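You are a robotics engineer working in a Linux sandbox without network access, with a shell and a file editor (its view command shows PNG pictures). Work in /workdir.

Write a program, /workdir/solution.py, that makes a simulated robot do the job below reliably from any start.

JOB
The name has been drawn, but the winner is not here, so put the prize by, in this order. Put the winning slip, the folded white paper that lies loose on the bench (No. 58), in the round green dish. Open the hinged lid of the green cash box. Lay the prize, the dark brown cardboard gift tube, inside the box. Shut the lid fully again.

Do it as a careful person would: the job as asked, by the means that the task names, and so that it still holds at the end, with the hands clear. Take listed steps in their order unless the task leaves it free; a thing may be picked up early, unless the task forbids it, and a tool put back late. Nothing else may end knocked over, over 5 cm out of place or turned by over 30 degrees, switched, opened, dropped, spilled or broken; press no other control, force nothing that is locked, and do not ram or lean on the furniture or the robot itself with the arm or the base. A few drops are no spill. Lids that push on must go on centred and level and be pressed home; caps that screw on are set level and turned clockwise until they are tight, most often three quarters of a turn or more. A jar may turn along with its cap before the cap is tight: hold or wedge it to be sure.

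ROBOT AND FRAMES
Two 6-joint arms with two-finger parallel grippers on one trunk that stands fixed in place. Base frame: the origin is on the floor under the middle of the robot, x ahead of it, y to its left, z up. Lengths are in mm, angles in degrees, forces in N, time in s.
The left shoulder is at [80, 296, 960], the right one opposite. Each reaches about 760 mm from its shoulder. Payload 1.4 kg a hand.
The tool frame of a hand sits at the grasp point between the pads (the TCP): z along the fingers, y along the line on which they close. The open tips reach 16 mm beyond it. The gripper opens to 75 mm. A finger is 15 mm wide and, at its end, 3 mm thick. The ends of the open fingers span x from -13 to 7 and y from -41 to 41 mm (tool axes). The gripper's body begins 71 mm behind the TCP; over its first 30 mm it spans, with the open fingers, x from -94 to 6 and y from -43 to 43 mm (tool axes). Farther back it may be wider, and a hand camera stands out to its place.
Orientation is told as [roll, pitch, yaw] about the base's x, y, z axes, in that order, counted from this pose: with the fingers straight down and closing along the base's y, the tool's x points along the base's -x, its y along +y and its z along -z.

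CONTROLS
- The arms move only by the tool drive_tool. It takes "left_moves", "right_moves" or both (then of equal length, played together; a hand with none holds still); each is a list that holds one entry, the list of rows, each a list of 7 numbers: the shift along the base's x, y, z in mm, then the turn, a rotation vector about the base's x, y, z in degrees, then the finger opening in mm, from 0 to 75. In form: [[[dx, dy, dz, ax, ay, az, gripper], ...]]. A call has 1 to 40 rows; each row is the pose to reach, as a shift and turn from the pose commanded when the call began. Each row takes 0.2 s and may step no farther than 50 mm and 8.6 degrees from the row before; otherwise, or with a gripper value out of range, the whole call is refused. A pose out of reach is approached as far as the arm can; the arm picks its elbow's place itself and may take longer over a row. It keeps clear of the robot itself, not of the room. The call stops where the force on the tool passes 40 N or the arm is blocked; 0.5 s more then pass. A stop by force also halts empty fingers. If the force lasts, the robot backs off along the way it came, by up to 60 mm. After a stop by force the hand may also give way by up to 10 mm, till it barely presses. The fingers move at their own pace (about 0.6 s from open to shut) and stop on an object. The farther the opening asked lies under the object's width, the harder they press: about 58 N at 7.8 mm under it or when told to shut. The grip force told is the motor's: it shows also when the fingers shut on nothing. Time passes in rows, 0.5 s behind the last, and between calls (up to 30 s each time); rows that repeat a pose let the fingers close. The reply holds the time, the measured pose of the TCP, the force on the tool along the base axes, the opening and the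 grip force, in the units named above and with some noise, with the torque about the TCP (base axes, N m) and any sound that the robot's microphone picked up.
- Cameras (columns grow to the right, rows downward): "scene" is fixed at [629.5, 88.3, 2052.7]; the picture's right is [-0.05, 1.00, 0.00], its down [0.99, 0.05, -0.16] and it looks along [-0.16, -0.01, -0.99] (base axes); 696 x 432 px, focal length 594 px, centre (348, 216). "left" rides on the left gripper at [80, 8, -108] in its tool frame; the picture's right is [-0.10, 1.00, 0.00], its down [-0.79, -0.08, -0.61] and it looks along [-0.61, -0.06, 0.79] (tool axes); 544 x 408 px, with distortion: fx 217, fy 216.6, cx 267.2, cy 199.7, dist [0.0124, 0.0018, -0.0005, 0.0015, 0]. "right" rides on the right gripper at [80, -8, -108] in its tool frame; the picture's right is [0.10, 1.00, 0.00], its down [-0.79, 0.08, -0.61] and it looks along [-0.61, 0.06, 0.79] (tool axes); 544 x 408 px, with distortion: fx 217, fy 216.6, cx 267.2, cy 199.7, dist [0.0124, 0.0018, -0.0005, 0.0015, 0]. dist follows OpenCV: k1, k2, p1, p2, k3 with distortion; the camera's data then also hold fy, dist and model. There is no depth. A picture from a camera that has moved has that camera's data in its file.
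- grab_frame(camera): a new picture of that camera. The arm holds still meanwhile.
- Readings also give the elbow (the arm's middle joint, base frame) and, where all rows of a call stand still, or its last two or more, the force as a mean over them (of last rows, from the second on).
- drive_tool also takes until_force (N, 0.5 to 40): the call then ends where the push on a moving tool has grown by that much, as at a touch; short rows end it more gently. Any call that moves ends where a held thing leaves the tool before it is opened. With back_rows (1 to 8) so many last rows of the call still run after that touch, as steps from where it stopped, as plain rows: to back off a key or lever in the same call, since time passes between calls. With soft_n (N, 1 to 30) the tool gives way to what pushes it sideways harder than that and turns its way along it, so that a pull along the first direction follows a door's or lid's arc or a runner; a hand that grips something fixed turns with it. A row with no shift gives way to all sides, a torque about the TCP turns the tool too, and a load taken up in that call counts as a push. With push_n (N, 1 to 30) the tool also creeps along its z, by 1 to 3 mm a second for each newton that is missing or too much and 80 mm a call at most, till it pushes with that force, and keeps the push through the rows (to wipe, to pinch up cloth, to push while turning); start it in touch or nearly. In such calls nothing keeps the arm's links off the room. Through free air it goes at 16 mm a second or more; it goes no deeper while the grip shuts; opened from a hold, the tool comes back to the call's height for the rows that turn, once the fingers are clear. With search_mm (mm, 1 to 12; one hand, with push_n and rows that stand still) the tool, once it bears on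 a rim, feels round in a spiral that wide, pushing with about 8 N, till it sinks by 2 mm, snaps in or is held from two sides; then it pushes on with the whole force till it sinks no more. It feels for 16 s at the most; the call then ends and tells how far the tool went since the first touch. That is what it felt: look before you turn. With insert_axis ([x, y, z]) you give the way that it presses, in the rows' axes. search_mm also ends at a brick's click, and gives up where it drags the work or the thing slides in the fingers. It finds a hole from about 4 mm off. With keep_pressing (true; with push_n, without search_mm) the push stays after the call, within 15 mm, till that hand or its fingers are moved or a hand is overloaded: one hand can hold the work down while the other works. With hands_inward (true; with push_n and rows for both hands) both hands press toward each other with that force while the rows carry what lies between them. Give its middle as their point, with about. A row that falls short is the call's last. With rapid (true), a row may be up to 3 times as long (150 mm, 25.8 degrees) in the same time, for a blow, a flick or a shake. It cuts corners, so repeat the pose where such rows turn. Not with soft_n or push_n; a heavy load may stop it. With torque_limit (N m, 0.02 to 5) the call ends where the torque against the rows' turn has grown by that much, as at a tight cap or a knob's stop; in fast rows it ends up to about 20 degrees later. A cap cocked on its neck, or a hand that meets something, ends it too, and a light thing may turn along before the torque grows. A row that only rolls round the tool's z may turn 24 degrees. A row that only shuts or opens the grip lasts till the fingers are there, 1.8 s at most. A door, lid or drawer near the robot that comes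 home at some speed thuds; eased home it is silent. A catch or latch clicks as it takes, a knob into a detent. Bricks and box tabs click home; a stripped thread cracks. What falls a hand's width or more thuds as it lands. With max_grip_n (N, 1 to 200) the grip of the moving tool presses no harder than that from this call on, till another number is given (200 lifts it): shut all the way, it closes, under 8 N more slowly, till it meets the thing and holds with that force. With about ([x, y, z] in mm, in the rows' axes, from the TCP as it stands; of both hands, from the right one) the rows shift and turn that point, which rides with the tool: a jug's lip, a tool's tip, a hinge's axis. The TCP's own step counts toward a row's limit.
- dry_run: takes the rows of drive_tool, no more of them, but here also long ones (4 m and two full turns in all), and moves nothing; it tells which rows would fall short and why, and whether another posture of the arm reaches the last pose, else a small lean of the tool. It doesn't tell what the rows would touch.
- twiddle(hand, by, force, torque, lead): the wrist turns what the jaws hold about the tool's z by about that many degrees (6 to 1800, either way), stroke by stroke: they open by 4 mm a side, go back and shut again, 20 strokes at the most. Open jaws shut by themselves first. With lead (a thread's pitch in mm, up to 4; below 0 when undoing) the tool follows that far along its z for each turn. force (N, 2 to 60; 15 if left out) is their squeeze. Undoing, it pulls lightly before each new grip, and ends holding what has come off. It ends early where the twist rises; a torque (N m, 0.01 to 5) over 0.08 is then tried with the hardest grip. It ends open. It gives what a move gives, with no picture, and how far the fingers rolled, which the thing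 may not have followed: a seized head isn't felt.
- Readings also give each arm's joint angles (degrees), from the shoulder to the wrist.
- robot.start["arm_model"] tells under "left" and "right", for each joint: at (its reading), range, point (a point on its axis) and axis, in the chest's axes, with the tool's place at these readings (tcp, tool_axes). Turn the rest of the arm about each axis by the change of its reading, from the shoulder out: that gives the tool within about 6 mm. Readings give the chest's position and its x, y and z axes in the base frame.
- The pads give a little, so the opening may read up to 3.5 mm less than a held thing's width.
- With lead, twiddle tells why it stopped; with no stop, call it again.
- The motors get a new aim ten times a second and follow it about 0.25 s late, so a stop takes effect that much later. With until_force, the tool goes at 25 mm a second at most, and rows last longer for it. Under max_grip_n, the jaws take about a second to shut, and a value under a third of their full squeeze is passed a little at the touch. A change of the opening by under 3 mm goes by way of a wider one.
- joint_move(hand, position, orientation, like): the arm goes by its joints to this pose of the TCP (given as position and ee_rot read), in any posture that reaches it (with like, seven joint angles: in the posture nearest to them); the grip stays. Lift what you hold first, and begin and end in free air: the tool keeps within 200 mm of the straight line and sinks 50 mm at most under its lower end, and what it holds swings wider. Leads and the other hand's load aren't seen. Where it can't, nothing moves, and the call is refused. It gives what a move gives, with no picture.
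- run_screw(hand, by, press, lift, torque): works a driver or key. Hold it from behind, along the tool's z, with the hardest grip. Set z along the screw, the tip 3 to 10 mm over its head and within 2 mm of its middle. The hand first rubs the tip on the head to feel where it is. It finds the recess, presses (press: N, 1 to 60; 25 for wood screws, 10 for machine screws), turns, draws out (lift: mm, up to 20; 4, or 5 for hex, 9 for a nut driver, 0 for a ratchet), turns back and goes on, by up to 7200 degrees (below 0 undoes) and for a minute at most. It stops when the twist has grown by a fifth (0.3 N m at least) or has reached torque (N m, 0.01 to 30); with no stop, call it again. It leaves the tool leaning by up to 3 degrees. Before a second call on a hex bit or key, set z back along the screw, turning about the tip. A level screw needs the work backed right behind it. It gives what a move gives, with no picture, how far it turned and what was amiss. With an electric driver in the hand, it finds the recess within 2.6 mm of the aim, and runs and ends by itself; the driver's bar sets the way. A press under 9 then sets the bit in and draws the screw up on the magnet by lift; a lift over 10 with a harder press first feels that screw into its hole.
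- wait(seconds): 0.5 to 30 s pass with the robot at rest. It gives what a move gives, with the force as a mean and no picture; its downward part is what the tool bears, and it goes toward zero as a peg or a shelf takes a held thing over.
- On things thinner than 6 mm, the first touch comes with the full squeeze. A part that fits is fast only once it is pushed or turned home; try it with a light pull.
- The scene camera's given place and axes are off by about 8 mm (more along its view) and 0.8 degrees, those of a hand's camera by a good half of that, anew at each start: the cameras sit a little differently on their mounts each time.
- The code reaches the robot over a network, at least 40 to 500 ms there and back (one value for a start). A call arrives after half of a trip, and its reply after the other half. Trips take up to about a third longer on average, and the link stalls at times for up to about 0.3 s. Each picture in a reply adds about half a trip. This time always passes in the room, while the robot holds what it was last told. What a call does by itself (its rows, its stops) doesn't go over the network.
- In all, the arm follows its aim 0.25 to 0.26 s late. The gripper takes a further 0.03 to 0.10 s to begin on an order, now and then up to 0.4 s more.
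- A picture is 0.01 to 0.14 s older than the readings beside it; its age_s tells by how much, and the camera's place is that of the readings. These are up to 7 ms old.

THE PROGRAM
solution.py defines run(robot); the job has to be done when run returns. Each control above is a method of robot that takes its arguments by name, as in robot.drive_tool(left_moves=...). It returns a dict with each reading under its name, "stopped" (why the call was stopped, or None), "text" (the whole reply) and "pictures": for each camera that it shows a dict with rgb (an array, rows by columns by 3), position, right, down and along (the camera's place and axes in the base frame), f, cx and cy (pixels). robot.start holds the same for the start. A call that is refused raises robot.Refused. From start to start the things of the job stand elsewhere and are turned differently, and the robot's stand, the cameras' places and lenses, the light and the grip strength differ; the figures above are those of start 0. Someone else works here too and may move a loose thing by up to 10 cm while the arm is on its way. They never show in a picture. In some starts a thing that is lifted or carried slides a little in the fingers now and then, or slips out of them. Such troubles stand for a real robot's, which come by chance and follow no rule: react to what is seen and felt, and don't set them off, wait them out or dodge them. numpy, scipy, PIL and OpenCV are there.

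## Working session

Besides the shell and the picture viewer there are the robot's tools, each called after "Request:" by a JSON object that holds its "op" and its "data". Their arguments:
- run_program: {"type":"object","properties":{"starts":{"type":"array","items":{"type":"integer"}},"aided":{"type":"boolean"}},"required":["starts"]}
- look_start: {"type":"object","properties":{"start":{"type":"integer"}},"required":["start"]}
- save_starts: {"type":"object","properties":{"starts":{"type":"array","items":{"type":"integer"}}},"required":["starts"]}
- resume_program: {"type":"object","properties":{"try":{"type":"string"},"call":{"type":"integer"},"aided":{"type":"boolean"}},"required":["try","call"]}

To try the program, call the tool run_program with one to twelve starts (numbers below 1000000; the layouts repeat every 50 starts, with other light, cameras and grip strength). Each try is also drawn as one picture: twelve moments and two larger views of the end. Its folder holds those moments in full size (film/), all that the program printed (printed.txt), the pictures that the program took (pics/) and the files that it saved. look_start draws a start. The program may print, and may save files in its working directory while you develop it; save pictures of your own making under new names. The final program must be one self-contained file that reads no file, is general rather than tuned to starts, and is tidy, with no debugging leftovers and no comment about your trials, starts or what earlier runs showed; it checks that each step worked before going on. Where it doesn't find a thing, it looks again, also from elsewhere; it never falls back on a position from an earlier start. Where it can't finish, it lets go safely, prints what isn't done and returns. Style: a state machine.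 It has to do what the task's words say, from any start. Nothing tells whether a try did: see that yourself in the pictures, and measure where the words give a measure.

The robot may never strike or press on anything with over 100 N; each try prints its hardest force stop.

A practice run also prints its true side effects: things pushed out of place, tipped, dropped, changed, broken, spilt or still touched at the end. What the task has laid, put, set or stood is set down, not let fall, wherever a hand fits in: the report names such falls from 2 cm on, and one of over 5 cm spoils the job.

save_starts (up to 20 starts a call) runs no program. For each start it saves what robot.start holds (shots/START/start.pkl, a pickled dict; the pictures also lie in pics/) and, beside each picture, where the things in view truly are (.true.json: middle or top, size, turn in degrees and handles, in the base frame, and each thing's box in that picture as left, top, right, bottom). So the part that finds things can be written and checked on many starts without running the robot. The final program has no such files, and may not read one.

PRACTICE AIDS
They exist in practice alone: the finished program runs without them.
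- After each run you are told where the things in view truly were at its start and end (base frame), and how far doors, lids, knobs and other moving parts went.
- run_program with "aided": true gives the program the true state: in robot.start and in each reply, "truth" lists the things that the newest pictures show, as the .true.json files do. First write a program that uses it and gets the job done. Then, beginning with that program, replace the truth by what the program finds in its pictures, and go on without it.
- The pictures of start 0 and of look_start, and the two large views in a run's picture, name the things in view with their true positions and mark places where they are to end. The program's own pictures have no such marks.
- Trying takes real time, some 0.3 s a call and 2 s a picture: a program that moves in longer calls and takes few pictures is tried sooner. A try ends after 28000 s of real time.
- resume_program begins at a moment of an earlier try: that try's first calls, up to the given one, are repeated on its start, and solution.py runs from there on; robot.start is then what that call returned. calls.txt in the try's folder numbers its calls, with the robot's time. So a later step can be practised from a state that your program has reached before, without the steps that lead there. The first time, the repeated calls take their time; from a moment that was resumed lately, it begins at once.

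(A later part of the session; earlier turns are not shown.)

```bash
cd /workdir && ls && wc -l src/*.py && cat src/a_geom.py src/b_see.py
```

```text
dev
pics
runs
shots
solution.py
src
start0
  172 src/a_geom.py
  375 src/b_see.py
  174 src/c_arm.py
  310 src/d_plan.py
  386 src/e_job.py
 1417 total
"""Put the winning slip in the dish, then shut the gift tube in the cash box.

Things are located in the scene picture. A hand's picture is matched to the grain
of the bench in that picture, which tells where the hand truly is. Grips and
paths are searched against a model of the arm and of what stands on the bench.
Lengths are in mm and angles in degrees. A spot is (x, y, heading) on the bench.
"""
import copy
from collections import namedtuple
from contextlib import suppress
from dataclasses import dataclass
from functools import partial
from itertools import product, takewhile
from typing import Callable

import cv2
import numpy as np
from scipy import ndimage
from scipy.optimize import least_squares
from scipy.spatial import cKDTree
from scipy.spatial.transform import Rotation

RNG = np.random.default_rng(0)
X, Y, Z = np.eye(3)
DOWN = np.diag([-1.0, 1.0, -1.0])
BENCH = 910.0


class Setback(Exception):
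    """A step did not work as planned."""


# ---------------------------------------------------------------- geometry

def unit(v):
    return v / np.linalg.norm(v, axis=-1, keepdims=True)


def spin(vector):
    """Rotation matrices of rotation vectors."""
    vector = np.asarray(vector, float)
    matrices = Rotation.from_rotvec(vector.reshape(-1, 3), degrees=True).as_matrix()
    return matrices.reshape(vector.shape + (3,))


def turn(axis, angle):
    return spin(np.multiply.outer(angle, axis))


def turn_between(start, end):
    return Rotation.from_matrix(end @ np.swapaxes(start, -1, -2)).as_rotvec(degrees=True)


def apply(matrix, vector):
    return np.einsum('...ij,...j->...i', matrix, vector)


def vec(*parts):
    return np.stack(np.broadcast_arrays(*parts), -1).astype(float)


def placed(spot, points):
    """Points of a thing, given in its own frame, when it stands at a spot."""
    spot = np.asarray(spot, float)
    return apply(turn(Z, spot[..., 2]), points) + vec(spot[..., 0], spot[..., 1], BENCH)


def within(spot, points):
    """The inverse of placed()."""
    return (points - placed(spot, np.zeros(3))) @ turn(Z, spot[2])


def apart(a, b):
    return np.hypot(a[0] - b[0], a[1] - b[1])


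def near(spot, distance):
    return lambda point: apart(point, spot) < distance


def wrapped(angle, period=360.0):
    return (angle + period / 2) % period - period / 2


class Pose:
    """Positions with their axes, any number of them at once."""

    def __init__(self, at, axes):
        shape = np.broadcast_shapes(at.shape[:-1], axes.shape[:-2])
        self.at, self.axes = np.broadcast_to(at, shape + (3,)), np.broadcast_to(axes, shape + (3, 3))

    @classmethod
    def of(cls, spot):
        return cls(placed(spot, np.zeros(3)), turn(Z, spot[..., 2]))

    def __getitem__(self, index):
        return Pose(self.at[index], self.axes[index])

    def shifted(self, offset):
        return Pose(self.at + apply(self.axes, offset), self.axes)

    def turned(self, axis, angle):
        return Pose(self.at, self.axes @ turn(axis, angle))

    def raised(self, height):
        return Pose(self.at + vec(0, 0, height), self.axes)

    def moved(self, change):
        """Shifted and turned along and about the base's axes."""
        return Pose(self.at + change[..., :3], spin(change[..., 3:]) @ self.axes)

    def change_to(self, other):
        return np.concatenate([other.at - self.at, turn_between(self.axes, other.axes)], -1)

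    def outward(self, points):
        return self.at[..., None, :] + points @ np.swapaxes(self.axes, -1, -2)

    def inward(self, points):
        return (points - self.at[..., None, :]) @ self.axes


def search(score, low, high, count, rounds, seeds=()):
    """Maximise a vectorised score between bounds by ever narrower random draws."""
    low, high = np.asarray(low, float), np.asarray(high, float)
    draws = np.vstack([*seeds, RNG.uniform(low, high, (2 * count, len(low)))])
    for done in range(rounds):
        values = score(draws)
        order = np.argsort(-values)[:max(count // (10 + 5 * done), 3)]
        best = draws[order]
        noise = RNG.normal(size=(count, len(low))) * (high - low) * 0.13 * 0.62 ** done
        offspring = best[RNG.integers(len(best), size=count)] + noise
        draws = np.vstack([best, np.clip(offspring, low, high)])
    return best[0], values[order[0]]


# ------------------------------------------------------ shapes of the things

def rounded_rectangle(half_x, half_y, height, radius=9.0):
    t = np.radians([0, 30, 60, 90])
    corner = vec(half_x + radius * (np.cos(t) - 1), half_y + radius * (np.sin(t) - 1), height)
    return np.vstack([corner * [i, j, 1] for i in (1, -1) for j in (1, -1)])


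def circle(radius, height):
    t = np.radians(np.arange(0, 360, 18))
    return vec(radius * np.cos(t), radius * np.sin(t), height)


def octagon(along):
    t = np.radians(np.arange(22.5, 360, 45))
    return vec(along, 21 * np.cos(t), 20 + 21 * np.sin(t))


# A shape is a list of convex parts. The x axis of the box runs from hinge to tab,
# that of the tube along it and that of the slip away from its fold.
HINGE = np.array([-86.0, 0.0, 54.0])
WIDE_OPEN = 105.0
BOX_BODY = np.vstack([rounded_rectangle(77, 118, 1), rounded_rectangle(83, 124, 54)])
BOX_MOUTH = [rounded_rectangle(80, 121, 54)]
BOX_FOOT = vec(*np.meshgrid(np.linspace(-80, 80, 7), np.linspace(-120, 120, 9)), 20).reshape(-1, 3)
BOX_LID = np.vstack([rounded_rectangle(*size) for size in
                     ((83, 124, 54), (81, 122, 75), (71, 112, 81), (53, 94, 82))])
TUBE = [np.vstack([octagon(-81.5), octagon(81.5)])]
TUBE_SLEEVE = [np.vstack([octagon(-66), octagon(66)])]
DISH = [np.vstack([circle(48, 0), circle(65, 24)])]
SLIP = [vec([-12, -12, 26, 26], [-13, 13, -13, 13], 1),
        vec([-12, -12, 13, 13], [-13, 13, -13, 13], [1, 1, 29, 29])]


def box_shape(lid):
    return [BOX_BODY, HINGE + apply(turn(Y, -lid), BOX_LID - HINGE)]


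# ---------------------------------------------------------------- pictures

WOOD_COLOUR = np.float32([215, 175, 118])


def blur(image, sigma):
    return cv2.GaussianBlur(image, (0, 0), sigma)


def halved(image):
    return cv2.resize(image, None, fx=0.5, fy=0.5, interpolation=cv2.INTER_AREA)


def grown(mask, pixels):
    return cv2.dilate(np.uint8(mask), np.ones((2 * pixels + 1,) * 2, np.uint8)) > 0


def balanced(raw):
    """The picture with the bench in its usual colour, allowing for channels that are clipped."""
    r, g, b = cv2.split(raw)
    wood = (r >= 0.97 * g) & (g > 0.5 * r) & (b < 0.8 * g) & (b > 0.4 * g) & (r > 100)
    sound = wood & (r < 248)
    if sound.sum() < 500:
        return raw
    colour = np.median(raw[sound] / g[sound, None], 0) * np.median(g[wood])
    colour[2] = np.median(b[wood])
    rgb = raw * WOOD_COLOUR / colour
    for channel in (1, 0):
        clipped = raw[..., channel] > 245
        rgb[clipped & (b < 245), channel] *= 1.08 if channel else 1
        rgb[clipped, channel] = np.maximum(rgb[clipped, channel], 1.02 * rgb[clipped, channel + 1])
    return rgb


class View:
    """A picture, sorted by colour, with the place and the lens of its camera."""

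    def __init__(self, picture):
        raw = np.float32(picture['rgb'])
        axes = np.array([picture['right'], picture['down'], picture['along']], float).T
        self.place = np.array(picture['position'], float)
        self.axes = Rotation.from_matrix(axes).as_matrix()
        self.focus = np.array([picture['f'], picture.get('fy', picture['f'])])
        self.centre = np.array([picture['cx'], picture['cy']]) - 0.5
        self.distortion = picture.get('dist', np.zeros(5))
        self.size = raw.shape[:2]
        self.hidden = np.zeros(self.size, bool)
        self.rgb = balanced(raw)
        r, g, b = cv2.split(blur(self.rgb, 0.7))
        self.grain = np.log(self.rgb[..., 2] + 0.5 * self.rgb[..., 1] + 20)
        self.greenness = g - r
        self.green = (g - r > 2 + 0.04 * g) & (g > 0.95 * b)
        self.white = (g > 90) & (b > 0.85 * g) & (r < 1.3 * g) & (r > g - 4)
        self.wood = (r > 80) & (r > 0.97 * g) & (g > 0.66 * r) & (b < 0.88 * g)
        self.dark = (r < 125) & (g < 85) & ~self.green & ~(self.wood & (b < 0.72 * g))
        self.brown = self.dark & (r > 1.25 * g + 2) & (r < 2 * g + 4) & (g > b)

    def bend(self, n):
        k1, k2, p1, p2, k3 = map(float, self.distortion)
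        x, y = np.clip(n[..., 0], -3, 3), np.clip(n[..., 1], -3, 3)
        r = x * x + y * y
        radial = r * (k1 + r * (k2 + r * k3))
        return np.stack([x * radial + 2 * p1 * x * y + p2 * (r + 2 * x * x),
                         y * radial + 2 * p2 * x * y + p1 * (r + 2 * y * y)], -1)

    def lens(self, local):
        n = local[..., :2] / np.maximum(local[..., 2:], 5.0)
        return (n + self.bend(n)) * self.focus + self.centre

    def project(self, points):
        return self.lens((points - self.place) @ self.axes)

    def rays(self, pixels):
        """Lines of sight in the camera's axes."""
        n = seen = (pixels - self.centre) / self.focus
        for _ in range(3):
            n = seen - self.bend(n)
        return unit(vec(n[..., 0], n[..., 1], 1))

    def hit(self, rays, height):
        """Where lines of sight come down to a height over the bench."""
        way = rays @ self.axes.T
        return self.place + way * (BENCH + height - self.place[2]) / np.minimum(way[..., 2:], -1e-3)

    def sample(self, image, points):
        pixels = np.float32(self.project(points))
        return cv2.remap(image, pixels[..., 0], pixels[..., 1], cv2.INTER_LINEAR)

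    def silhouette(self, parts):
        mask = np.zeros(self.size, np.uint8)
        for points in parts:
            cv2.fillConvexPoly(mask, cv2.convexHull(np.int32(8 * self.project(points))), 1, shift=3)
        return mask > 0

    def outline(self, shape, spot):
        return self.silhouette([placed(spot, part) for part in shape])

    def hide(self, centres, radii):
        """Mark what lies behind these balls as unseen."""
        depths = (centres - self.place) @ self.axes[:, 2]
        mask = np.uint8(self.hidden)
        for (u, v), radius, depth in zip(self.project(centres), radii, depths):
            if depth > 55:
                cv2.circle(mask, (round(u), round(v)), round(self.focus[0] * radius / depth), 1, -1)
        self.hidden = mask > 0

    def moved(self, error, about):
        """The view with its camera turned about a point and shifted."""
        view, rotation = copy.copy(self), spin(error[3:])
        view.place = about + rotation @ (self.place - about) + error[:3]
        view.axes = rotation @ self.axes
        return view


# -------------------------------------------------- where a hand truly is

FINGER_EDGE = np.array([[-24, 37.5, -12], [-13, 37.5, 4], [-4, 37.5, 14], [6, 38.3, 15],
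                        [6, 40.4, 15], [6, 42.8, 1], [6, 45.4, -12], [6, 49.8, -24]])


def find_mount(view, tool):
    """How far a hand's camera sits off its given place, from the open fingers' edges."""
    ends = tool.outward(np.array([(a * [1, side, 1], b * [1, side, 1]) for side in (1, -1)
                                  for a, b in zip(FINGER_EDGE, FINGER_EDGE[1:])]))
    along = np.repeat(ends[:, 1] - ends[:, 0], 5, 0)
    shares = np.tile(np.linspace(0.15, 0.85, 5), len(ends))
    points = np.repeat(ends[:, 0], 5, 0) + along * shares[:, None]
    du, dv = unit(view.project(points + unit(along)) - view.project(points)).T[..., None]
    slope_v, slope_u = np.gradient(blur(np.sqrt(view.rgb), 0.9), axis=(0, 1))
    best = np.zeros(3)
    for steps in (np.arange(-14, 14.1, 1.0), np.arange(-1.2, 1.3, 0.2)):
        shifts = best + vec(*np.meshgrid(steps, steps, steps)).reshape(-1, 3)
        seen = points - (shifts @ tool.axes.T)[:, None]
        su, sv = view.sample(slope_u, seen), view.sample(slope_v, seen)
        edge = np.linalg.norm(su * dv - sv * du, axis=-1) - np.linalg.norm(su * du + sv * dv, axis=-1)
        best = shifts[np.sqrt(np.maximum(edge, 0)).mean(1).argmax()]
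    return best


class GrainMatch:
    """Finds the error (shift, turn) of a hand's pose from the grain of the bench."""

    def __init__(self, view, scene, tcp, expected, spread):
        self.view, self.scene, self.tcp = view, scene, tcp
        self.expected, self.spread = expected, np.asarray(spread, float)
        self.rays = view.rays(vec(*np.indices(view.size)[::-1]))
        self.bare = ~grown(~view.wood | view.hidden, 2)
        self.reference = np.dstack([scene.grain, ~grown(~scene.wood | scene.hidden, 2)])

    def compare(self, error):
        """The grain as seen and as foretold, where both show the bench, and the points there."""
        view = self.view.moved(error, self.tcp)
        points = view.hit(self.rays, 0)
        foretold = self.scene.sample(self.reference, points)
        steep = self.rays @ view.axes[2] < -0.14
        both = np.float32(halved(foretold[..., 1] * self.bare * steep) > 0.99)

        def mean(image, sigma):
            return blur(image * both, sigma) / (blur(both, sigma) + 1e-4)

        def detail(image):
            band = mean(image, 0.9) - mean(image, 4)
            return both * band / np.sqrt(mean(band * band, 7) + 0.008 ** 2)

        return detail(halved(view.grain)), detail(halved(foretold[..., 0])), both > 0, halved(points)

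    def by_patches(self, error, reach, size=14):
        seen, foretold, both, points = self.compare(error)
        seen = np.pad(seen, reach)
        matches, centres = [], []
        for v in range(size, both.shape[0] - size, 12):
            for u in range(size, both.shape[1] - size, 16):
                patch = np.s_[v - size:v + size + 1, u - size:u + size + 1]
                if both[v, u] and both[patch].mean() > 0.45:
                    around = seen[v - size:, u - size:][:2 * (size + reach) + 1, :2 * (size + reach) + 1]
                    match = cv2.matchTemplate(around, foretold[patch], cv2.TM_CCORR_NORMED)
                    matches.append(np.pad(np.maximum(match, 0) ** 2, 1))
                    centres.append((u, v))
        if len(centres) < 6:
            return error
        matches, centres = np.array(matches), np.array(centres)
        matches += ndimage.maximum_filter(matches, (1, 3, 3))
        points = points[centres[:, 1], centres[:, 0]] - self.tcp

        def score(errors):
            local = (points - errors[:, None, :3]) @ spin(errors[:, 3:]) + self.tcp
            shift = self.view.project(local) / 2 - 0.25 - centres
            u, v = np.clip(np.rint(shift + reach + 1), 0, 2 * reach + 2).astype(int).T
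            unlikely = (((errors - self.expected) / self.spread) ** 2).sum(1)
            return matches[np.arange(len(centres)), v.T, u.T].mean(1) - 0.004 * unlikely

        seeds = [error, error + RNG.normal(size=(3000, 6)) * self.spread * reach / 22]
        return search(score, error - 3 * self.spread, error + 3 * self.spread, 2000, 7, seeds)[0]

    def solve(self):
        """The error, or None if the two pictures do not agree."""
        error = self.by_patches(self.by_patches(self.expected, 22), 8)
        for _ in range(6):
            seen, foretold, both, points = self.compare(error)
            inner = ~grown(~both, 1)
            if inner.sum() < 1200:
                return None
            alike = blur(seen * foretold, 6) / np.sqrt(blur(seen ** 2, 6) * blur(foretold ** 2, 6) + 1e-6)
            slope = vec(*np.gradient((seen + foretold) / 2)[::-1])[inner]
            pixels = np.array([self.view.moved(error + step, self.tcp).project(points[inner]) / 2
                               for step in np.vstack([np.zeros(6), 0.1 * np.eye(6)])])
            effect = ((pixels[1:] - pixels[0]) * slope).sum(-1) / 0.1
            weighted = effect * np.clip(alike[inner], 0, 1) ** 4 / 12
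            pull = weighted @ (foretold - seen)[inner] - (error - self.expected) / self.spread ** 2
            error = error + 1.3 * np.linalg.solve(weighted @ effect.T + np.diag(self.spread ** -2), pull)
        agreement = (seen * foretold).sum() / np.sqrt((seen ** 2).sum() * (foretold ** 2).sum())
        trace('   match', error, 'agreement', round(float(agreement), 2), inner.sum())  #DEV
        return error if agreement > 0.55 else None


# ----------------------------------------------------------- finding things

def fit_outline(view, layers, seed, reach, swing):
    """The spot near seed at which shapes cover the most of their weights in the picture."""
    limit = np.array(view.size[::-1])

    def covered(weight, shape, spots):
        parts = [view.project(placed(spots[:, None], part)) for part in shape]
        pixels = np.concatenate(parts, 1)
        low = np.clip(pixels.min(1), 0, limit - 1).astype(int)
        high = np.clip(pixels.max(1) + 2, low + 1, limit).astype(int)
        sums = []
        for i, (a, b) in enumerate(zip(low, high)):
            mask = np.zeros((b - a)[::-1], np.uint8)
            for part in parts:
                cv2.fillConvexPoly(mask, cv2.convexHull(np.int32(8 * (part[i] - a))), 1, shift=3)
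            sums.append((weight[a[1]:b[1], a[0]:b[0]] * mask).sum())
        return np.array(sums)

    span = np.array([reach, reach, swing])
    return search(lambda spots: sum(covered(*layer, spots) for layer in layers),
                  seed - span, seed + span, 160, 9, [seed])


def candidates(view, seeds, colour, neutral, shape, allowed, *layers):
    """Fit the shape to each likely blob of seeds.

    Yields the spot, the pixels that it covers, the share of them that has the thing's
    colour and the share of their surroundings that has it too.
    """
    points = np.vstack(shape)
    known = ~(neutral | view.hidden)
    layers = [(np.float32(np.where(colour, 1, -1) * known), shape), *layers]
    _, _, stats, centres = cv2.connectedComponentsWithStats(np.uint8(seeds & ~view.hidden))
    for area, centre in zip(stats[1:, cv2.CC_STAT_AREA], centres[1:]):
        seed = view.hit(view.rays(centre), points[:, 2].mean()) * [1, 1, 0]
        if area < 20 or not allowed(seed):
            continue
        if not 0.15 < area / (view.outline(shape, seed).sum() + 1) < 3.5:
            continue
        spot, _ = fit_outline(view, layers, seed, 15 + 0.3 * np.ptp(points[:, 0]), 180)
        whole = view.outline(shape, spot)
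        inside = whole & known
        if inside.sum() > max(20, 0.35 * whole.sum()):
            margin = 1 + int(np.sqrt(whole.sum()) / 15)
            ring = grown(whole, 2 * margin + 1) & ~grown(whole, margin)
            yield spot, inside, colour[inside].mean(), (colour & known)[ring].mean()


def best_spot(rated, least):
    trace('   rated', sorted([(round(float(v), 2), s.round().tolist()) for v, s in rated])[::-1][:3])  #DEV
    value, spot = max(rated, key=lambda pair: pair[0], default=(-1, None))
    return spot if value > least else None


def find_slip(view, allowed, strictness=1.0):
    """Unlike a gleam, the slip has nothing dark round it; unlike a note's corner, it is whole and white."""
    white = ~grown(~grown(view.white, 1), 1)
    rated = []
    for spot, inside, fill, spill in candidates(view, white, white, view.dark, SLIP, allowed):
        ring = placed(spot, circle(45, 0))
        around = view.silhouette([ring]) & ~(inside | view.hidden | view.green)
        dark = view.dark[around].sum() / (around.sum() + 1)
        unseen = 1 - view.sample(np.float32(~view.hidden), ring[None]).mean()
        _, g, b = view.rgb[inside & white].sum(0) + 1
        rated.append((fill - 2 * spill - 2 * dark - 0.5 * unseen - 3 * max(0.96 - b / g, 0), spot))
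    return best_spot(rated, 0.45 * strictness)


def find_dish(view, allowed):
    green = ndimage.binary_fill_holes(~grown(~grown(view.green, 2), 2))
    found = candidates(view, green, green, view.hidden, DISH, allowed)
    return best_spot([(fill - spill, spot) for spot, _, fill, spill in found], 0.55)


def find_tube(view, allowed, strictness=1.0):
    seeds = grown(~grown(~grown(view.brown, 1), 2), 1)
    lettering = view.white & grown(view.brown, 3)
    sleeve = np.float32(np.where(view.brown, 0.5, -0.5) * (view.dark & ~view.hidden)), TUBE_SLEEVE
    rated = []
    for spot, inside, fill, spill in candidates(view, seeds, view.dark, lettering, TUBE, allowed, sleeve):
        middle = view.outline(TUBE_SLEEVE, spot)
        shares = [(view.brown & part).sum() / ((view.dark & part).sum() + 1)
                  for part in (inside & middle, inside & ~grown(middle, 1))]
        rated.append((fill - 0.5 * spill + shares[0] - 0.5 * shares[1], spot))
    return best_spot(rated, 1.15 * strictness)


def fit_box_edges(view, spot, lid):
    """Refine the spot of the box on the edges between its green and the bench."""
    steps = np.arange(-6, 6.1, 0.25)
    greenness = np.where(view.hidden, np.float32(np.nan), view.greenness)
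    start = spot
    for _ in range(3):
        points, normals = [], []
        for part in box_shape(lid):
            corners = view.project(placed(spot, part))
            hull = cv2.convexHull(np.float32(corners), returnPoints=False)[:, 0]
            for i, j in zip(hull, np.roll(hull, -1)):
                shares = np.linspace(0, 1, int(np.linalg.norm(part[j] - part[i]) / 4) + 1)[1:-1]
                points += [part[i] + share * (part[j] - part[i]) for share in shares]
                normals += [unit(corners[j] - corners[i])[::-1] * [1, -1]] * len(shares)
        points, normals = np.array(points), np.array(normals)
        across = view.project(placed(spot, points))[:, None] + normals[:, None] * steps[:, None]
        profile = cv2.remap(greenness, *np.float32(across.T).swapaxes(1, 2), cv2.INTER_CUBIC,
                            borderValue=np.nan)
        clear = np.isfinite(profile).all(1) & (profile[:, 0] > 8) & (profile[:, -1] < 0)
        steepest = (profile[clear, :-8] - profile[clear, 8:]).argmax(1) + 4
        edge, points, normals = across[clear, steepest], points[clear], normals[clear]

        def misfit(trial):
            off = ((view.project(placed(trial, points)) - edge) * normals).sum(1)
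            return np.r_[off, 0.3 * (trial - start)]

        spot = least_squares(misfit, spot, loss='soft_l1', f_scale=0.5).x
    return spot


def tab_evidence(view, spot):
    """Above zero if the shut box has its tab, not its two hinges, toward its x axis.

    Both stand out alike on the two halves of their side. A plain side in full view has the tab.
    """
    def stands_out(side, part, beside):
        halves = []
        for half in (1, -1):
            strip = placed(spot, vec(side * np.arange(80, 95), half * np.arange(104)[:, None], 57))
            r, g, _ = cv2.split(np.sqrt(view.sample(view.rgb, strip)))
            looks = np.hstack([g / 6, g - r])
            halves.append(looks[part].mean(0) - looks[beside].mean(0))
        return np.sqrt(max((halves[0] * halves[1]).mean(), 0))

    evidence = 0.2 * np.tanh(10 * unit(within(spot, view.place))[0])
    for side in (1, -1):
        evidence += side * stands_out(side, np.r_[:31], np.r_[38:47])
        evidence -= side * stands_out(side, np.r_[54:87], np.r_[39:47, 94:102])
    return evidence


def find_box(view, before, lids):
    """The spot of the box and which of these angles its lid has. before is its last spot, if any."""
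    green = ndimage.binary_fill_holes(view.green)
    weight = np.float32(np.where(green, 1, np.where(view.wood, -1, -0.5)) * ~view.hidden)
    if before is None:
        inmost = np.unravel_index(ndimage.distance_transform_edt(green).argmax(), view.size)
        seed = view.hit(view.rays(np.array(inmost[::-1])), 60) * [1, 1, 0]
        fits = {0.0: fit_outline(view, [(weight, box_shape(0))], seed, 80, 90)}
    else:
        fits = {lid: fit_outline(view, [(weight, box_shape(lid))], before, 130, 45) for lid in lids}
    lid = max(fits, key=lambda angle: fits[angle][1])
    covered = green[view.outline(box_shape(lid), fits[lid][0]) & ~view.hidden]
    trace('   lid fits', fits, covered.mean().round(2))  #DEV
    if covered.sum() < 0.7 * len(covered) + 200:
        return None, lid
    spot = fit_box_edges(view, fits[lid][0], lid)
    if before is None:
        trace('   tab evidence', tab_evidence(view, spot))  #DEV
        spot[2] += 0 if tab_evidence(view, spot) > 0 else 180
    return spot, lid
```

```bash
cd /workdir && cat src/c_arm.py src/d_plan.py
```

```text
# ---------------------------------------------------------------- the arms

# The joints are counted as azimuth, upper arm's rise, elbow, wrist, swing and roll.
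LOWEST = np.array([-110.0, -28, 8, -70, -85, -115])
HIGHEST = np.array([110.0, 150, 156, 97, 85, 115])
RESERVE = np.array([0.0, 0, 6, 2, 1, 1])
STIFFNESS = np.array([80e3, 80e3, 80e3, 10e3, 10e3, 10e3])  # N mm a radian
UPPER_ARM, FOREARM, WRIST_LINK = 264.0, 252.3, 74.0
WRIST = np.array([-44.0, 0.0, -166.5])
PAD = np.array([1.0, 0.0, 9.0])
FINGER = [(13, -3, 1.5), (4, -12, 2.5), (-6, -19, 3.5), (-16, -26, 4.5),
          (-27, -35, 6.5), (-39, -46, 8), (-52, -61, 10), (-65, -82, 11.5)]
GRIPPER = ([(x, y, -86, 16) for x in (-9, -32, -56, -79) for y in (-30, 0, 30)]
           + [(-44, 0, z, 31) for z in (-115, -140, -165)] + [(-80, 0, -112, 18)]
           + [(x, 0, -110, 12) for x in (0, 20, 40, 60)] + [(84, 0, -113, 22)])
NO_LOAD = np.zeros((0, 4))


def ahead(azimuth, rise):
    azimuth, rise = np.radians(azimuth), np.radians(rise)
    return vec(np.cos(azimuth) * np.cos(rise), np.sin(azimuth) * np.cos(rise), np.sin(rise))


def rows_for(change, step, angle):
    return np.maximum(np.linalg.norm(change[..., :3], axis=-1) / step,
                      np.linalg.norm(change[..., 3:], axis=-1) / angle)


def slack(joints):
    return (np.minimum(joints - LOWEST, HIGHEST - joints) - RESERVE).min(-1)


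class Hand:
    """An arm with its gripper and camera. Its poses are true ones, not those it reads."""

    def __init__(self, robot, name):
        self.robot, self.name, self.reply = robot, name, robot.start
        self.side = 1 if name == 'left' else -1
        self.root = vec(60, 300 * self.side, 960)
        self.error, self.doubt = np.zeros(6), (14, 14, 5, 3, 3, 3)
        self.opening, self.load, self.heard_click = 75.0, NO_LOAD, False
        self.aim = self.pose
        self.mount = find_mount(View(robot.start['pictures'][name]), self.pose)

    def reading(self, what):
        return np.array(self.reply[f'{self.name}_{what}'], float)

    @property
    def pose(self):
        axes = Rotation.from_euler('xyz', self.reading('ee_rot'), degrees=True).as_matrix() @ DOWN
        return Pose(self.reading('position'), axes).moved(self.error)

    def mirrored(self, posture):
        return posture * [self.side, 1, 1, 1, self.side, self.side]

    def pose_at(self, joints):
        azimuth, upper, elbow, wrist, swing, roll = np.moveaxis(joints, -1, 0)
        pitch = upper - elbow - wrist
        links = ((20, 0), (UPPER_ARM, upper), (FOREARM, upper - elbow), (WRIST_LINK, pitch))
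        centre = self.root + sum(length * ahead(azimuth, rise) for length, rise in links)
        axes = turn(Z, azimuth) @ turn(Y, -pitch - 90) @ turn(X, swing) @ DOWN @ turn(Z, roll)
        return Pose(centre - axes @ WRIST, axes).moved(self.error)

    def joints(self, pose):
        """The joints that reach a pose. Out of reach, the elbow's angle is below zero."""
        pose = pose.moved(-self.error)
        x, y, z = np.moveaxis(pose.shifted(WRIST).at - self.root, -1, 0)
        azimuth = np.arctan2(y, x)
        axes = turn(Z, -np.degrees(azimuth)) @ pose.axes
        pitch = np.arctan2(axes[..., 2, 2], axes[..., 0, 2])
        out, up = np.hypot(x, y) - 20 - WRIST_LINK * np.cos(pitch), z - WRIST_LINK * np.sin(pitch)
        stretch = (out ** 2 + up ** 2 - UPPER_ARM ** 2 - FOREARM ** 2) / (2 * UPPER_ARM * FOREARM)
        elbow = np.arccos(np.clip(stretch, -1, 1)) - np.maximum(stretch - 1, 0)
        upper = np.arctan2(up, out) + np.angle(UPPER_ARM + FOREARM * np.exp(1j * elbow))
        axes = turn(Y, np.degrees(pitch)) @ axes
        swing = np.arctan2(axes[..., 1, 2], axes[..., 0, 2])
        roll = np.arctan2(axes[..., 2, 1], -axes[..., 2, 0])
        return np.degrees(vec(azimuth, upper, elbow, upper - elbow - pitch, swing, roll))

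    def reachable(self, pose):
        joints = self.joints(pose)
        joints = joints + np.maximum(LOWEST[2] - joints[..., 2:3], 0) * [0, 0.5, 1, -0.5, 0, 0]
        return self.pose_at(np.clip(joints, LOWEST, HIGHEST))

    def exerting(self, pose, force):
        """The aim with which the soft joints hold the hand in a pose while it exerts a force."""
        joints = self.joints(pose)
        nudged = self.pose_at(joints[..., None, :] + 0.01 * np.eye(7, 6)).at
        levers = (nudged[..., :6, :] - nudged[..., 6:, :]) / np.radians(0.01)
        return self.pose_at(joints + np.degrees(apply(levers, force) / STIFFNESS))

    def balls(self, pose, opening):
        """Balls that fill hand, load and arm: centres, radii and which of them may touch."""
        fingers = [(x, side * (opening / 2 + radius), z, radius) for z, back, radius in FINGER
                   for x in np.linspace(6 - radius, back + radius, 2 + -back // 22) for side in (1, -1)]
        tool = np.vstack([self.load, fingers, GRIPPER])
        azimuth, upper, elbow, wrist = np.moveaxis(self.joints(pose), -1, 0)[:4]
        link, motor = (ahead(azimuth, upper - elbow - wrist + more) for more in (0, 90))
        centre = pose.shifted(WRIST).at
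        joint, forearm = centre - WRIST_LINK * link, ahead(azimuth, upper - elbow - 14)
        arm = [centre + 40 * motor, centre + 72 * motor, joint + 40 * motor + 25 * link]
        arm += [joint - back * forearm for back in range(0, 226, 45)]
        radii = np.r_[tool[:, 3], 33, 35, 30, 42, 38, 35, 35, 35, 35]
        tips = np.r_[[True] * len(self.load), tool[len(self.load):, 2] > -20, [False] * len(arm)]
        return np.concatenate([pose.outward(tool[:, :3]), np.stack(arm, -2)], -2), radii, tips > 0

    def reset_aim(self):
        """Take the pose that is read for the one that is commanded."""
        self.aim = self.pose.moved(-self.error)

    def follow(self, way, step=30.0, rest=1, **options):
        """Aim at these poses in turn, by at most step a row, and rest for some rows."""
        poses = [self.aim]
        for goal in way:
            change = poses[-1].change_to(self.reachable(goal).moved(-self.error))
            count = int(rows_for(change, step, 7)) + 1
            poses += poses[-1].moved(np.outer(np.arange(1, count + 1) / count, change))
        poses = poses[1:] + poses[-1:] * rest
        while poses:
            changes = [self.aim.change_to(pose) for pose in poses[:40]]
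            rows = [[*change.tolist(), float(self.opening)]
                    for change in takewhile(lambda c: np.linalg.norm(c[3:]) < 170, changes)]
            self.reply = self.robot.drive_tool(**{f'{self.name}_moves': [rows]}, **options)
            self.aim, poses = poses[len(rows) - 1], poses[len(rows):]
            self.heard_click |= 'click' in self.reply['text']
            trace_move(self, self.aim.moved(self.error), len(rows))  #DEV
            astray = np.linalg.norm(self.reading('position') - self.aim.at) > 120
            if self.reply['stopped'] or astray or 'out of reach' in self.reply['text']:
                self.reset_aim()
                raise Setback(f"the {self.name} arm stopped short: {self.reply['stopped']}")

    def ease(self, way, force=(0, 0, 0)):
        """Move leg by leg, each making up for what the soft joints lost on the one before."""
        lag = np.zeros(6)
        for pose in way:
            self.follow([self.exerting(pose.moved(lag), force)], step=10)
            lag = np.clip(lag + self.pose.change_to(pose), -12, 12)
            trace('      off', pose.change_to(self.pose))  #DEV

    def close(self, force):
        """Shut the fingers; gives the opening at which they come to rest."""
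        self.opening = 0.0
        self.follow([], rest=4, max_grip_n=force)
        return self.reading('opening')

    def open(self, width):
        self.opening = width
        self.follow([], rest=3)

    def swing(self, path):
        """Move along a fine path of joint angles."""
        poses = self.pose_at(path)
        rows = np.r_[0, rows_for(poses[:-1].change_to(poses[1:]), 32, 6.3).cumsum()]
        self.follow(poses[np.searchsorted(rows, np.linspace(0, rows[-1], int(rows[-1]) + 2)[1:])], 45)
        if np.linalg.norm(self.reading('position') - self.aim.at) > 18:
            self.reset_aim()
            self.follow(poses[-1:])

    def look(self, scene):
        """Take a picture and correct the hand's pose by it."""
        view = View(self.robot.grab_frame(camera=self.name)['pictures'][self.name])
        view.place += spin(-self.error[3:]) @ self.pose.axes @ self.mount
        tcp = self.reading('position')
        believed = view.moved(self.error, tcp)
        centres, radii, _ = self.balls(self.pose, self.reading('opening'))
        believed.hide(centres, radii + 5)
        view.hidden = believed.hidden
        error = GrainMatch(view, scene, tcp, self.error, self.doubt).solve()
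        if error is None:
            return believed
        self.error, self.doubt = error, (6, 6, 4, 2, 2, 2)
        return view.moved(error, tcp)


# ---------------------------------------------------------------- planning

CELL = 4.0
GRID = vec(np.arange(150, 1000, CELL)[:, None], np.arange(-800, 800, CELL), BENCH)
CLUTTER_HEIGHT = 36.0
TRUNK = (0, 0, 700), (120, 370, 320)
BLOCKS = {'tube': ((0, 0, 20), (82, 20, 20)), 'slip': ((7, 0, 15), (19, 13, 15)),
          'lid': ((88, 0, 14), (87, 124, 14)), 'handle': ((86, 0, 32), (4, 40, 7))}
AMPLE, FAIR, TIGHT = 14.0, 8.0, 3.0
HOVER, STAND_OFF = 70.0, 45.0


def slab(points, middle, half):
    """Distance from a block; inside it, below zero."""
    beyond = [abs(points[..., i] - middle[i]) - half[i] for i in range(len(half))]
    return np.sqrt(sum(np.maximum(b, 0) ** 2 for b in beyond)) + np.minimum(np.max(beyond, 0), 0)


def lid_pose(box, lid):
    return Pose.of(box).shifted(HINGE).turned(Y, -np.asarray(lid))


class Bench:
    """Where the things are, and how much room they leave."""

    def __init__(self, scene):
        self.spots, self.lid = {}, 0.0
        wood = scene.sample(np.float32(scene.wood), GRID)[:, abs(GRID[0, :, 1]) < 400]
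        self.edge = GRID[np.argmax(ndimage.median_filter(wood.mean(1), 9) > 0.3), 0, 0]
        self.map_clutter(scene)

    def map_clutter(self, scene):
        bare = scene.sample(np.float32(scene.wood | scene.hidden), GRID + 12 * Z) > 0.5
        clutter = ndimage.binary_opening(~bare & (GRID[..., 0] > self.edge + 16), iterations=2)
        self.bare = CELL * ndimage.distance_transform_edt(~clutter)

    def imagined(self, lid, **changes):
        """The bench as it would be with this angle of the lid and with things elsewhere or gone."""
        bench = copy.copy(self)
        bench.lid = lid
        bench.spots = {name: spot for name, spot in {**self.spots, **changes}.items() if spot is not None}
        return bench

    def bare_around(self, points):
        cells = np.clip((points - GRID[0, 0])[..., :2] / CELL, 0, np.subtract(self.bare.shape, 1))
        return self.bare[cells[..., 0].astype(int), cells[..., 1].astype(int)]

    def gap(self, points, lid, without=None, touching=False):
        """Distance to the nearest thing. Points that are touching ignore bench top and lid."""
        height, bare = points[..., 2] - BENCH, self.bare_around(points)
        touchable = [slab(points, (self.edge + 990, 0, BENCH - 500), (1000, 2000, 500))]
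        gaps = [np.hypot(bare, np.maximum(height - CLUTTER_HEIGHT, 0)), slab(points, *TRUNK)]
        for name, spot in self.spots.items():
            if name == without:
                continue
            local = within(spot, points)
            if name == 'box':
                wall = slab(local, (0, 0), (82, 123)) + 0.11 * np.clip(54 - height, 0, 54)
                gaps.append(np.hypot(wall, np.maximum(height - 53, 0)) - 1)
                local = lid_pose(spot, lid).inward(points)
                touchable += [slab(local, *BLOCKS['lid']), slab(local, *BLOCKS['handle'])]
            elif name == 'dish':
                rim = np.hypot(local[..., 0], local[..., 1]) - 62
                gaps.append(np.hypot(rim, np.maximum(height - 21, 0)) - 3)
            else:
                gaps.append(slab(local, *BLOCKS[name]))
        return np.minimum(np.min(gaps, 0), np.where(touching, np.inf, np.min(touchable, 0)))

    def room(self, hand, pose, opening, lid, without=None, touching=False):
        """How far an arm in this pose is from striking something or from its joints' ends."""
        centres, radii, tips = hand.balls(pose, opening)
        gap = (self.gap(centres, lid, without, tips & touching) - radii).min(-1)
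        return np.minimum(gap, 2 * slack(hand.joints(pose)))

    def route(self, hand, goal, without=None):
        """A clear path of joint angles to the goal; a load stays over the bench if it can."""
        start = hand.joints(hand.pose)

        def path(bulges, count):
            share = np.linspace(0, 1, count)[:, None]
            return start + share * (goal - start) + np.sin(np.pi * share * [1, 2, 3]) @ bulges

        ends = self.room(hand, hand.pose_at(np.array([start, goal])), hand.opening, self.lid, without)
        ramp = 4.0 * np.arange(30)
        wanted = np.minimum(np.minimum(ends[0] + ramp, ends[1] + ramp[::-1]), 30)

        def shortfall(bulges):
            poses = hand.pose_at(path(bulges, len(wanted)))
            room = self.room(hand, poses, hand.opening, self.lid, without)
            overhang = np.maximum(self.edge + 40 - poses.at[..., 0], 0) * bool(len(hand.load))
            return (np.maximum(wanted - room, 0) ** 2 + overhang).mean(-1), room.min(-1)

        def score(draws):
            return -shortfall(draws.reshape(-1, 3, 6))[0] - (draws ** 2).sum(1) / 150

        bulge = np.zeros((3, 6))
        if shortfall(bulge)[0] > 2:
            limit = np.outer([1, 0.5, 0.25], [40, 40, 50, 50, 40, 40]).ravel()
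            bulge = search(score, -limit, limit, 160, 8, [bulge.ravel()])[0].reshape(3, 6)
        trace('   route', hand.name, ends, shortfall(bulge), bulge[0])  #DEV
        if shortfall(bulge)[1] < min(ends.min() - TIGHT, 2 * TIGHT):
            raise Setback(f'the {hand.name} arm has no clear way')
        return path(bulge, 400)


def best_plan(options, rate, low, high, least=TIGHT):
    """The option and the parameters that leave most room at least cost, if they leave enough."""
    def score(option, draws):
        room, cost = rate(*option, *draws.T[..., None])
        return np.minimum(room.min(-1), AMPLE) - cost[:, 0]

    plans = []
    for count in (200, 700):
        for option in options:
            parameters, value = search(partial(score, option), low, high, count, 9)
            plans.append((value, option, parameters))
        plans.sort(key=lambda plan: -plan[0])
        options = [option for value, option, _ in plans[:3] if value > -20]
    for value, option, parameters in plans:
        trace('   plan', [getattr(o, 'name', getattr(o, '__name__', o)) for o in option], parameters, round(value, 1), rate(*option, *parameters)[0].min().round(1))  #DEV
        if rate(*option, *parameters)[0].min() > least:
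            return *option, *parameters
    return None


Site = namedtuple('Site', 'spot floor scatter reserved', defaults=(0, 0, cKDTree([Z])))
Transfer = namedtuple('Transfer', 'hand grip spots slants')


@dataclass(frozen=True)
class Thing:
    """A loose thing and how it is held."""
    name: str
    find: Callable
    shape: list
    balls: list
    grip_height: float
    grip_heading: float
    opening: float
    release: float
    force: float
    widths: tuple
    leeway: tuple

    def grip_pose(self, spot, lean, along, roll, tilt):
        """The hand that holds it at a spot: leaning and shifted along it, rolled round it."""
        middle = Pose.of(spot).raised(self.grip_height + 1.4 * abs(tilt))
        held = middle.turned(Z, self.grip_heading).turned(Y, -tilt).shifted(vec(along, 0, 0))
        return held.turned(X, roll).turned(Y, 180 - lean).shifted(-PAD)


WINNING_SLIP = Thing('slip', find_slip, SLIP, balls=[(x, 0, 16, 20) for x in (-13, 13)],
                     grip_height=13, grip_heading=90, opening=46, release=62, force=30,
                     widths=(0.6, 30), leeway=(0, 15, 0))
GIFT_TUBE = Thing('tube', find_tube, TUBE, balls=[(x, 0, 20, 21) for x in range(-69, 70, 23)],
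                  grip_height=16, grip_heading=0, opening=62, release=52, force=20,
                  widths=(32, 47), leeway=(50, 35, 8))


def target_site(target, spot):
    floor, scatter = {'dish': (6, 5), 'box': (3, 50), 'bench': (0, 0)}[target]
    return Site(spot, floor, scatter)


def plan_transfer(bench, thing, hands, sites, grip=None, least=0.0):
    """One grip on a thing that suits all the sites. At a site with scatter it may lie any way."""
    def unpack(flips, parameters):
        for site, flip, i in zip(sites, flips, range(0, 10, 5)):
            x, y, heading, *slant = parameters[i:i + 5]
            yield site.spot + vec(x, y, heading + flip), slant

    def rate(hand, flips, lean, along, *parameters):
        rooms, cost = [], 0.03 * abs(lean - 15) + 0.08 * abs(along)
        for site, (spot, (roll, tilt)) in zip(sites, unpack(flips, parameters)):
            poses = thing.grip_pose(spot, lean, along, roll, tilt).raised([site.floor, site.floor + HOVER])
            opening = thing.release if site.floor else thing.opening
            room = bench.room(hand, poses, opening, bench.lid, thing.name, touching=True)
            cost = cost + (0.002 if site.floor else 0.012) * roll ** 2 + 0.6 * abs(tilt)
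            if site.scatter:
                points = Pose.of(spot).raised(AMPLE + 5).outward(balls[:, :3])
                gap = np.min([bench.gap(points, bench.lid, thing.name), points[..., 0] - bench.edge,
                              site.reserved.query(points)[0] - 35], 0)
                room = np.minimum(room, (gap - balls[:, 3]).min(-1))
                cost = cost + 2 * np.linalg.norm((spot - site.spot)[..., :2], axis=-1) / site.scatter
            rooms.append(room)
        return np.min(rooms, 0), cost

    balls, (along, roll, tilt) = np.array(thing.balls), thing.leeway
    high = np.ravel([(scatter, scatter, 90 * bool(scatter), *((roll, tilt) if floor else (13, 0)))
                     for _, floor, scatter, _ in sites])
    low, high = np.r_[grip or (-55, -along), -high], np.r_[grip or (55, along), high]
    plan = best_plan(product(hands, product((0, 180), repeat=len(sites))), rate, low, high, least)
    return plan and Transfer(plan[0], plan[2:4], *zip(*unpack(plan[1], plan[4:])))


class ByHandle:
    """The lid is moved by a square pinch on the low handle on its top."""
    opening, force = 36, 200
    low, high = (-30, -35, -7, -11), (30, 80, 7, 11)
    lid_weight, pinched_from, lowest, pressed = 5.5, 0.0, 0.0, 0.0

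    def __init__(self, box, flip, along, lean, first_roll, last_roll):
        self.box, self.flip, self.along, self.lean = box, flip, along, lean
        self.rolls = first_roll, last_roll
        self.cost = 0.02 * abs(along) + 0.02 * abs(lean - 30) + 0.004 * (first_roll ** 2 + last_roll ** 2)

    def roll(self, lid):
        return self.rolls[0] + (self.rolls[1] - self.rolls[0]) * lid / WIDE_OPEN

    def pose(self, lid, back=0.0, past=0.0):
        handle = lid_pose(self.box, lid).shifted(vec(86 + past, self.along, 34)).turned(Y, -self.roll(lid))
        return handle.shifted(vec(0, 0, back)).turned(Z, self.flip).turned(Y, 180 - self.lean).shifted(-PAD)

    def approach(self, lid):
        """A rolled hand aims past the handle, so that its lower finger meets it first."""
        roll = self.roll(lid)
        return self.pose(lid, np.array([25, 8, 0]) + 0.07 * abs(roll), 0.22 * roll)


class ByHandleAslant(ByHandle):
    """A pinch that reaches farther, but bears less pull."""
    low, high = (-30, -35, -45, -45), (30, 80, 45, 45)


class ByTab:
    """A finger lifts the lid by its tab and skirt; near upright, the skirt is pinched."""
    opening, force = 60, 15
    low, high = (-1, -40, -40, -15), (1, 40, 40, 8)
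    lid_weight, pinched_from, lowest, pressed = 2.0, 66.0, 4.0, -5.0
    # Angle of the lid, the lower fingertip's x and z in the lid's frame, the hand's pitch.
    STATIONS = np.array([(-8, 165, -12, 30), (0, 166, -12, 30), (6, 165, -2, 30), (14, 152, -5, 29),
                         (25, 145, 4, 15), (40, 144, 17, 5), (52, 141, 25, -3), (66, 139, 23, -21),
                         (105, 139, 18, 15)], float)

    def __init__(self, box, flip, side, first_yaw, last_yaw, steeper):
        self.box, self.flip, self.along, self.steeper = box, flip, np.copysign(22, side), steeper
        self.yaws = first_yaw, last_yaw
        self.cost = 0.12 * abs(first_yaw) + 0.05 * abs(last_yaw) + 0.1 * abs(steeper + 8)

    def pose(self, lid, back=0.0):
        x, z, pitch = (np.interp(lid, self.STATIONS[:, 0], column) for column in self.STATIONS.T[1:])
        pitch = pitch + self.steeper * np.interp(lid, (14, 30), (1, 0))
        yaw = self.yaws[0] + (self.yaws[1] - self.yaws[0]) * lid / WIDE_OPEN
        tip = lid_pose(self.box, lid).shifted(vec(x, self.along, z)).turned(Y, lid - 90 - pitch)
        middle = tip.turned(X, yaw).shifted(vec(self.opening / 2, 0, -16 - np.asarray(back)))
        return middle.turned(Z, self.flip)

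    def approach(self, lid):
        return self.pose(lid, [25, 8, 0])


def plan_lid(bench, hands, choices):
    """The hand that moves the lid and its track, by the first of the choices that leaves its room."""
    lids = np.array([0, 0, 14, 40, 66, 85, WIDE_OPEN, WIDE_OPEN])

    def rate(hand, kind, *parameters):
        track = kind(bench.spots['box'], *parameters)
        backs = np.array([STAND_OFF, 20 * (kind is ByTab), 0, 0, 0, 0, 0, STAND_OFF])
        return bench.room(hand, track.pose(lids, backs), kind.opening, lids, touching=True), track.cost

    for kind, least in choices:
        plan = best_plan(product(hands, [kind], (90, -90)), rate, kind.low, kind.high, least)
        if plan:
            return plan[0], kind(bench.spots['box'], *plan[2:])
    return None


def plan_slide(bench, hands, goal):
    """The hand that slides the shut box to a spot and its tracks at both ends."""
    benches, kind = (bench, bench.imagined(0.0, box=goal)), ByHandleAslant

    def rate(hand, *parameters):
        tracks = [kind(each.spots['box'], *parameters) for each in benches]
        rooms = [each.room(hand, track.pose(0.0, [0, STAND_OFF]), kind.opening, 0.0, touching=True)
                 for each, track in zip(benches, tracks)]
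        return np.minimum(*rooms), tracks[0].cost + 0.2 * abs(tracks[0].along)

    plan = best_plan(product(hands, (90, -90)), rate, kind.low, kind.high)
    return plan and (plan[0], *(kind(each.spots['box'], *plan[1:]) for each in benches))


def plan_tube_spot(bench, hands, shift, least):
    """Where the tube has to lie so that the box can be slid by this shift, opened and filled."""
    start, tube = bench.spots['box'], bench.spots['tube']
    box = start + shift
    way = placed(np.linspace(start, box, 6)[:, None], BOX_FOOT).reshape(-1, 3)
    new_ground = way[slab(within(start, way), (0, 0), (90, 130)) > 0]

    def plan_box(tube_spot):
        shut = bench.imagined(0.0, tube=tube_spot)
        if shift.any() and (box[0] < bench.edge + 70 or shut.gap(new_ground, 0.0, 'box').min() < TIGHT):
            return None
        plan = plan_lid(shut.imagined(0.0, box=box), hands, ((ByHandle, least), (ByTab, TIGHT)))
        return plan if plan and (not shift.any() or plan_slide(shut, hands, box)) else None

    def plan_from(site, room):
        opened = bench.imagined(WIDE_OPEN, box=box)
        return plan_transfer(opened, GIFT_TUBE, hands, (site, target_site('box', box)), least=room)

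    lid_plan = plan_box(None)
    if not lid_plan:
        return None
    if plan_from(Site(tube), least) and plan_box(tube):
        return tube
    hand, track = lid_plan
    arm = hand.balls(track.pose(np.linspace(0, WIDE_OPEN, 5)), track.opening)[0].reshape(-1, 3)
    transfer = plan_from(Site(tube, 0, 300, cKDTree(np.vstack([way, arm]))), least + 2)
    return transfer and transfer.spots[0]
```

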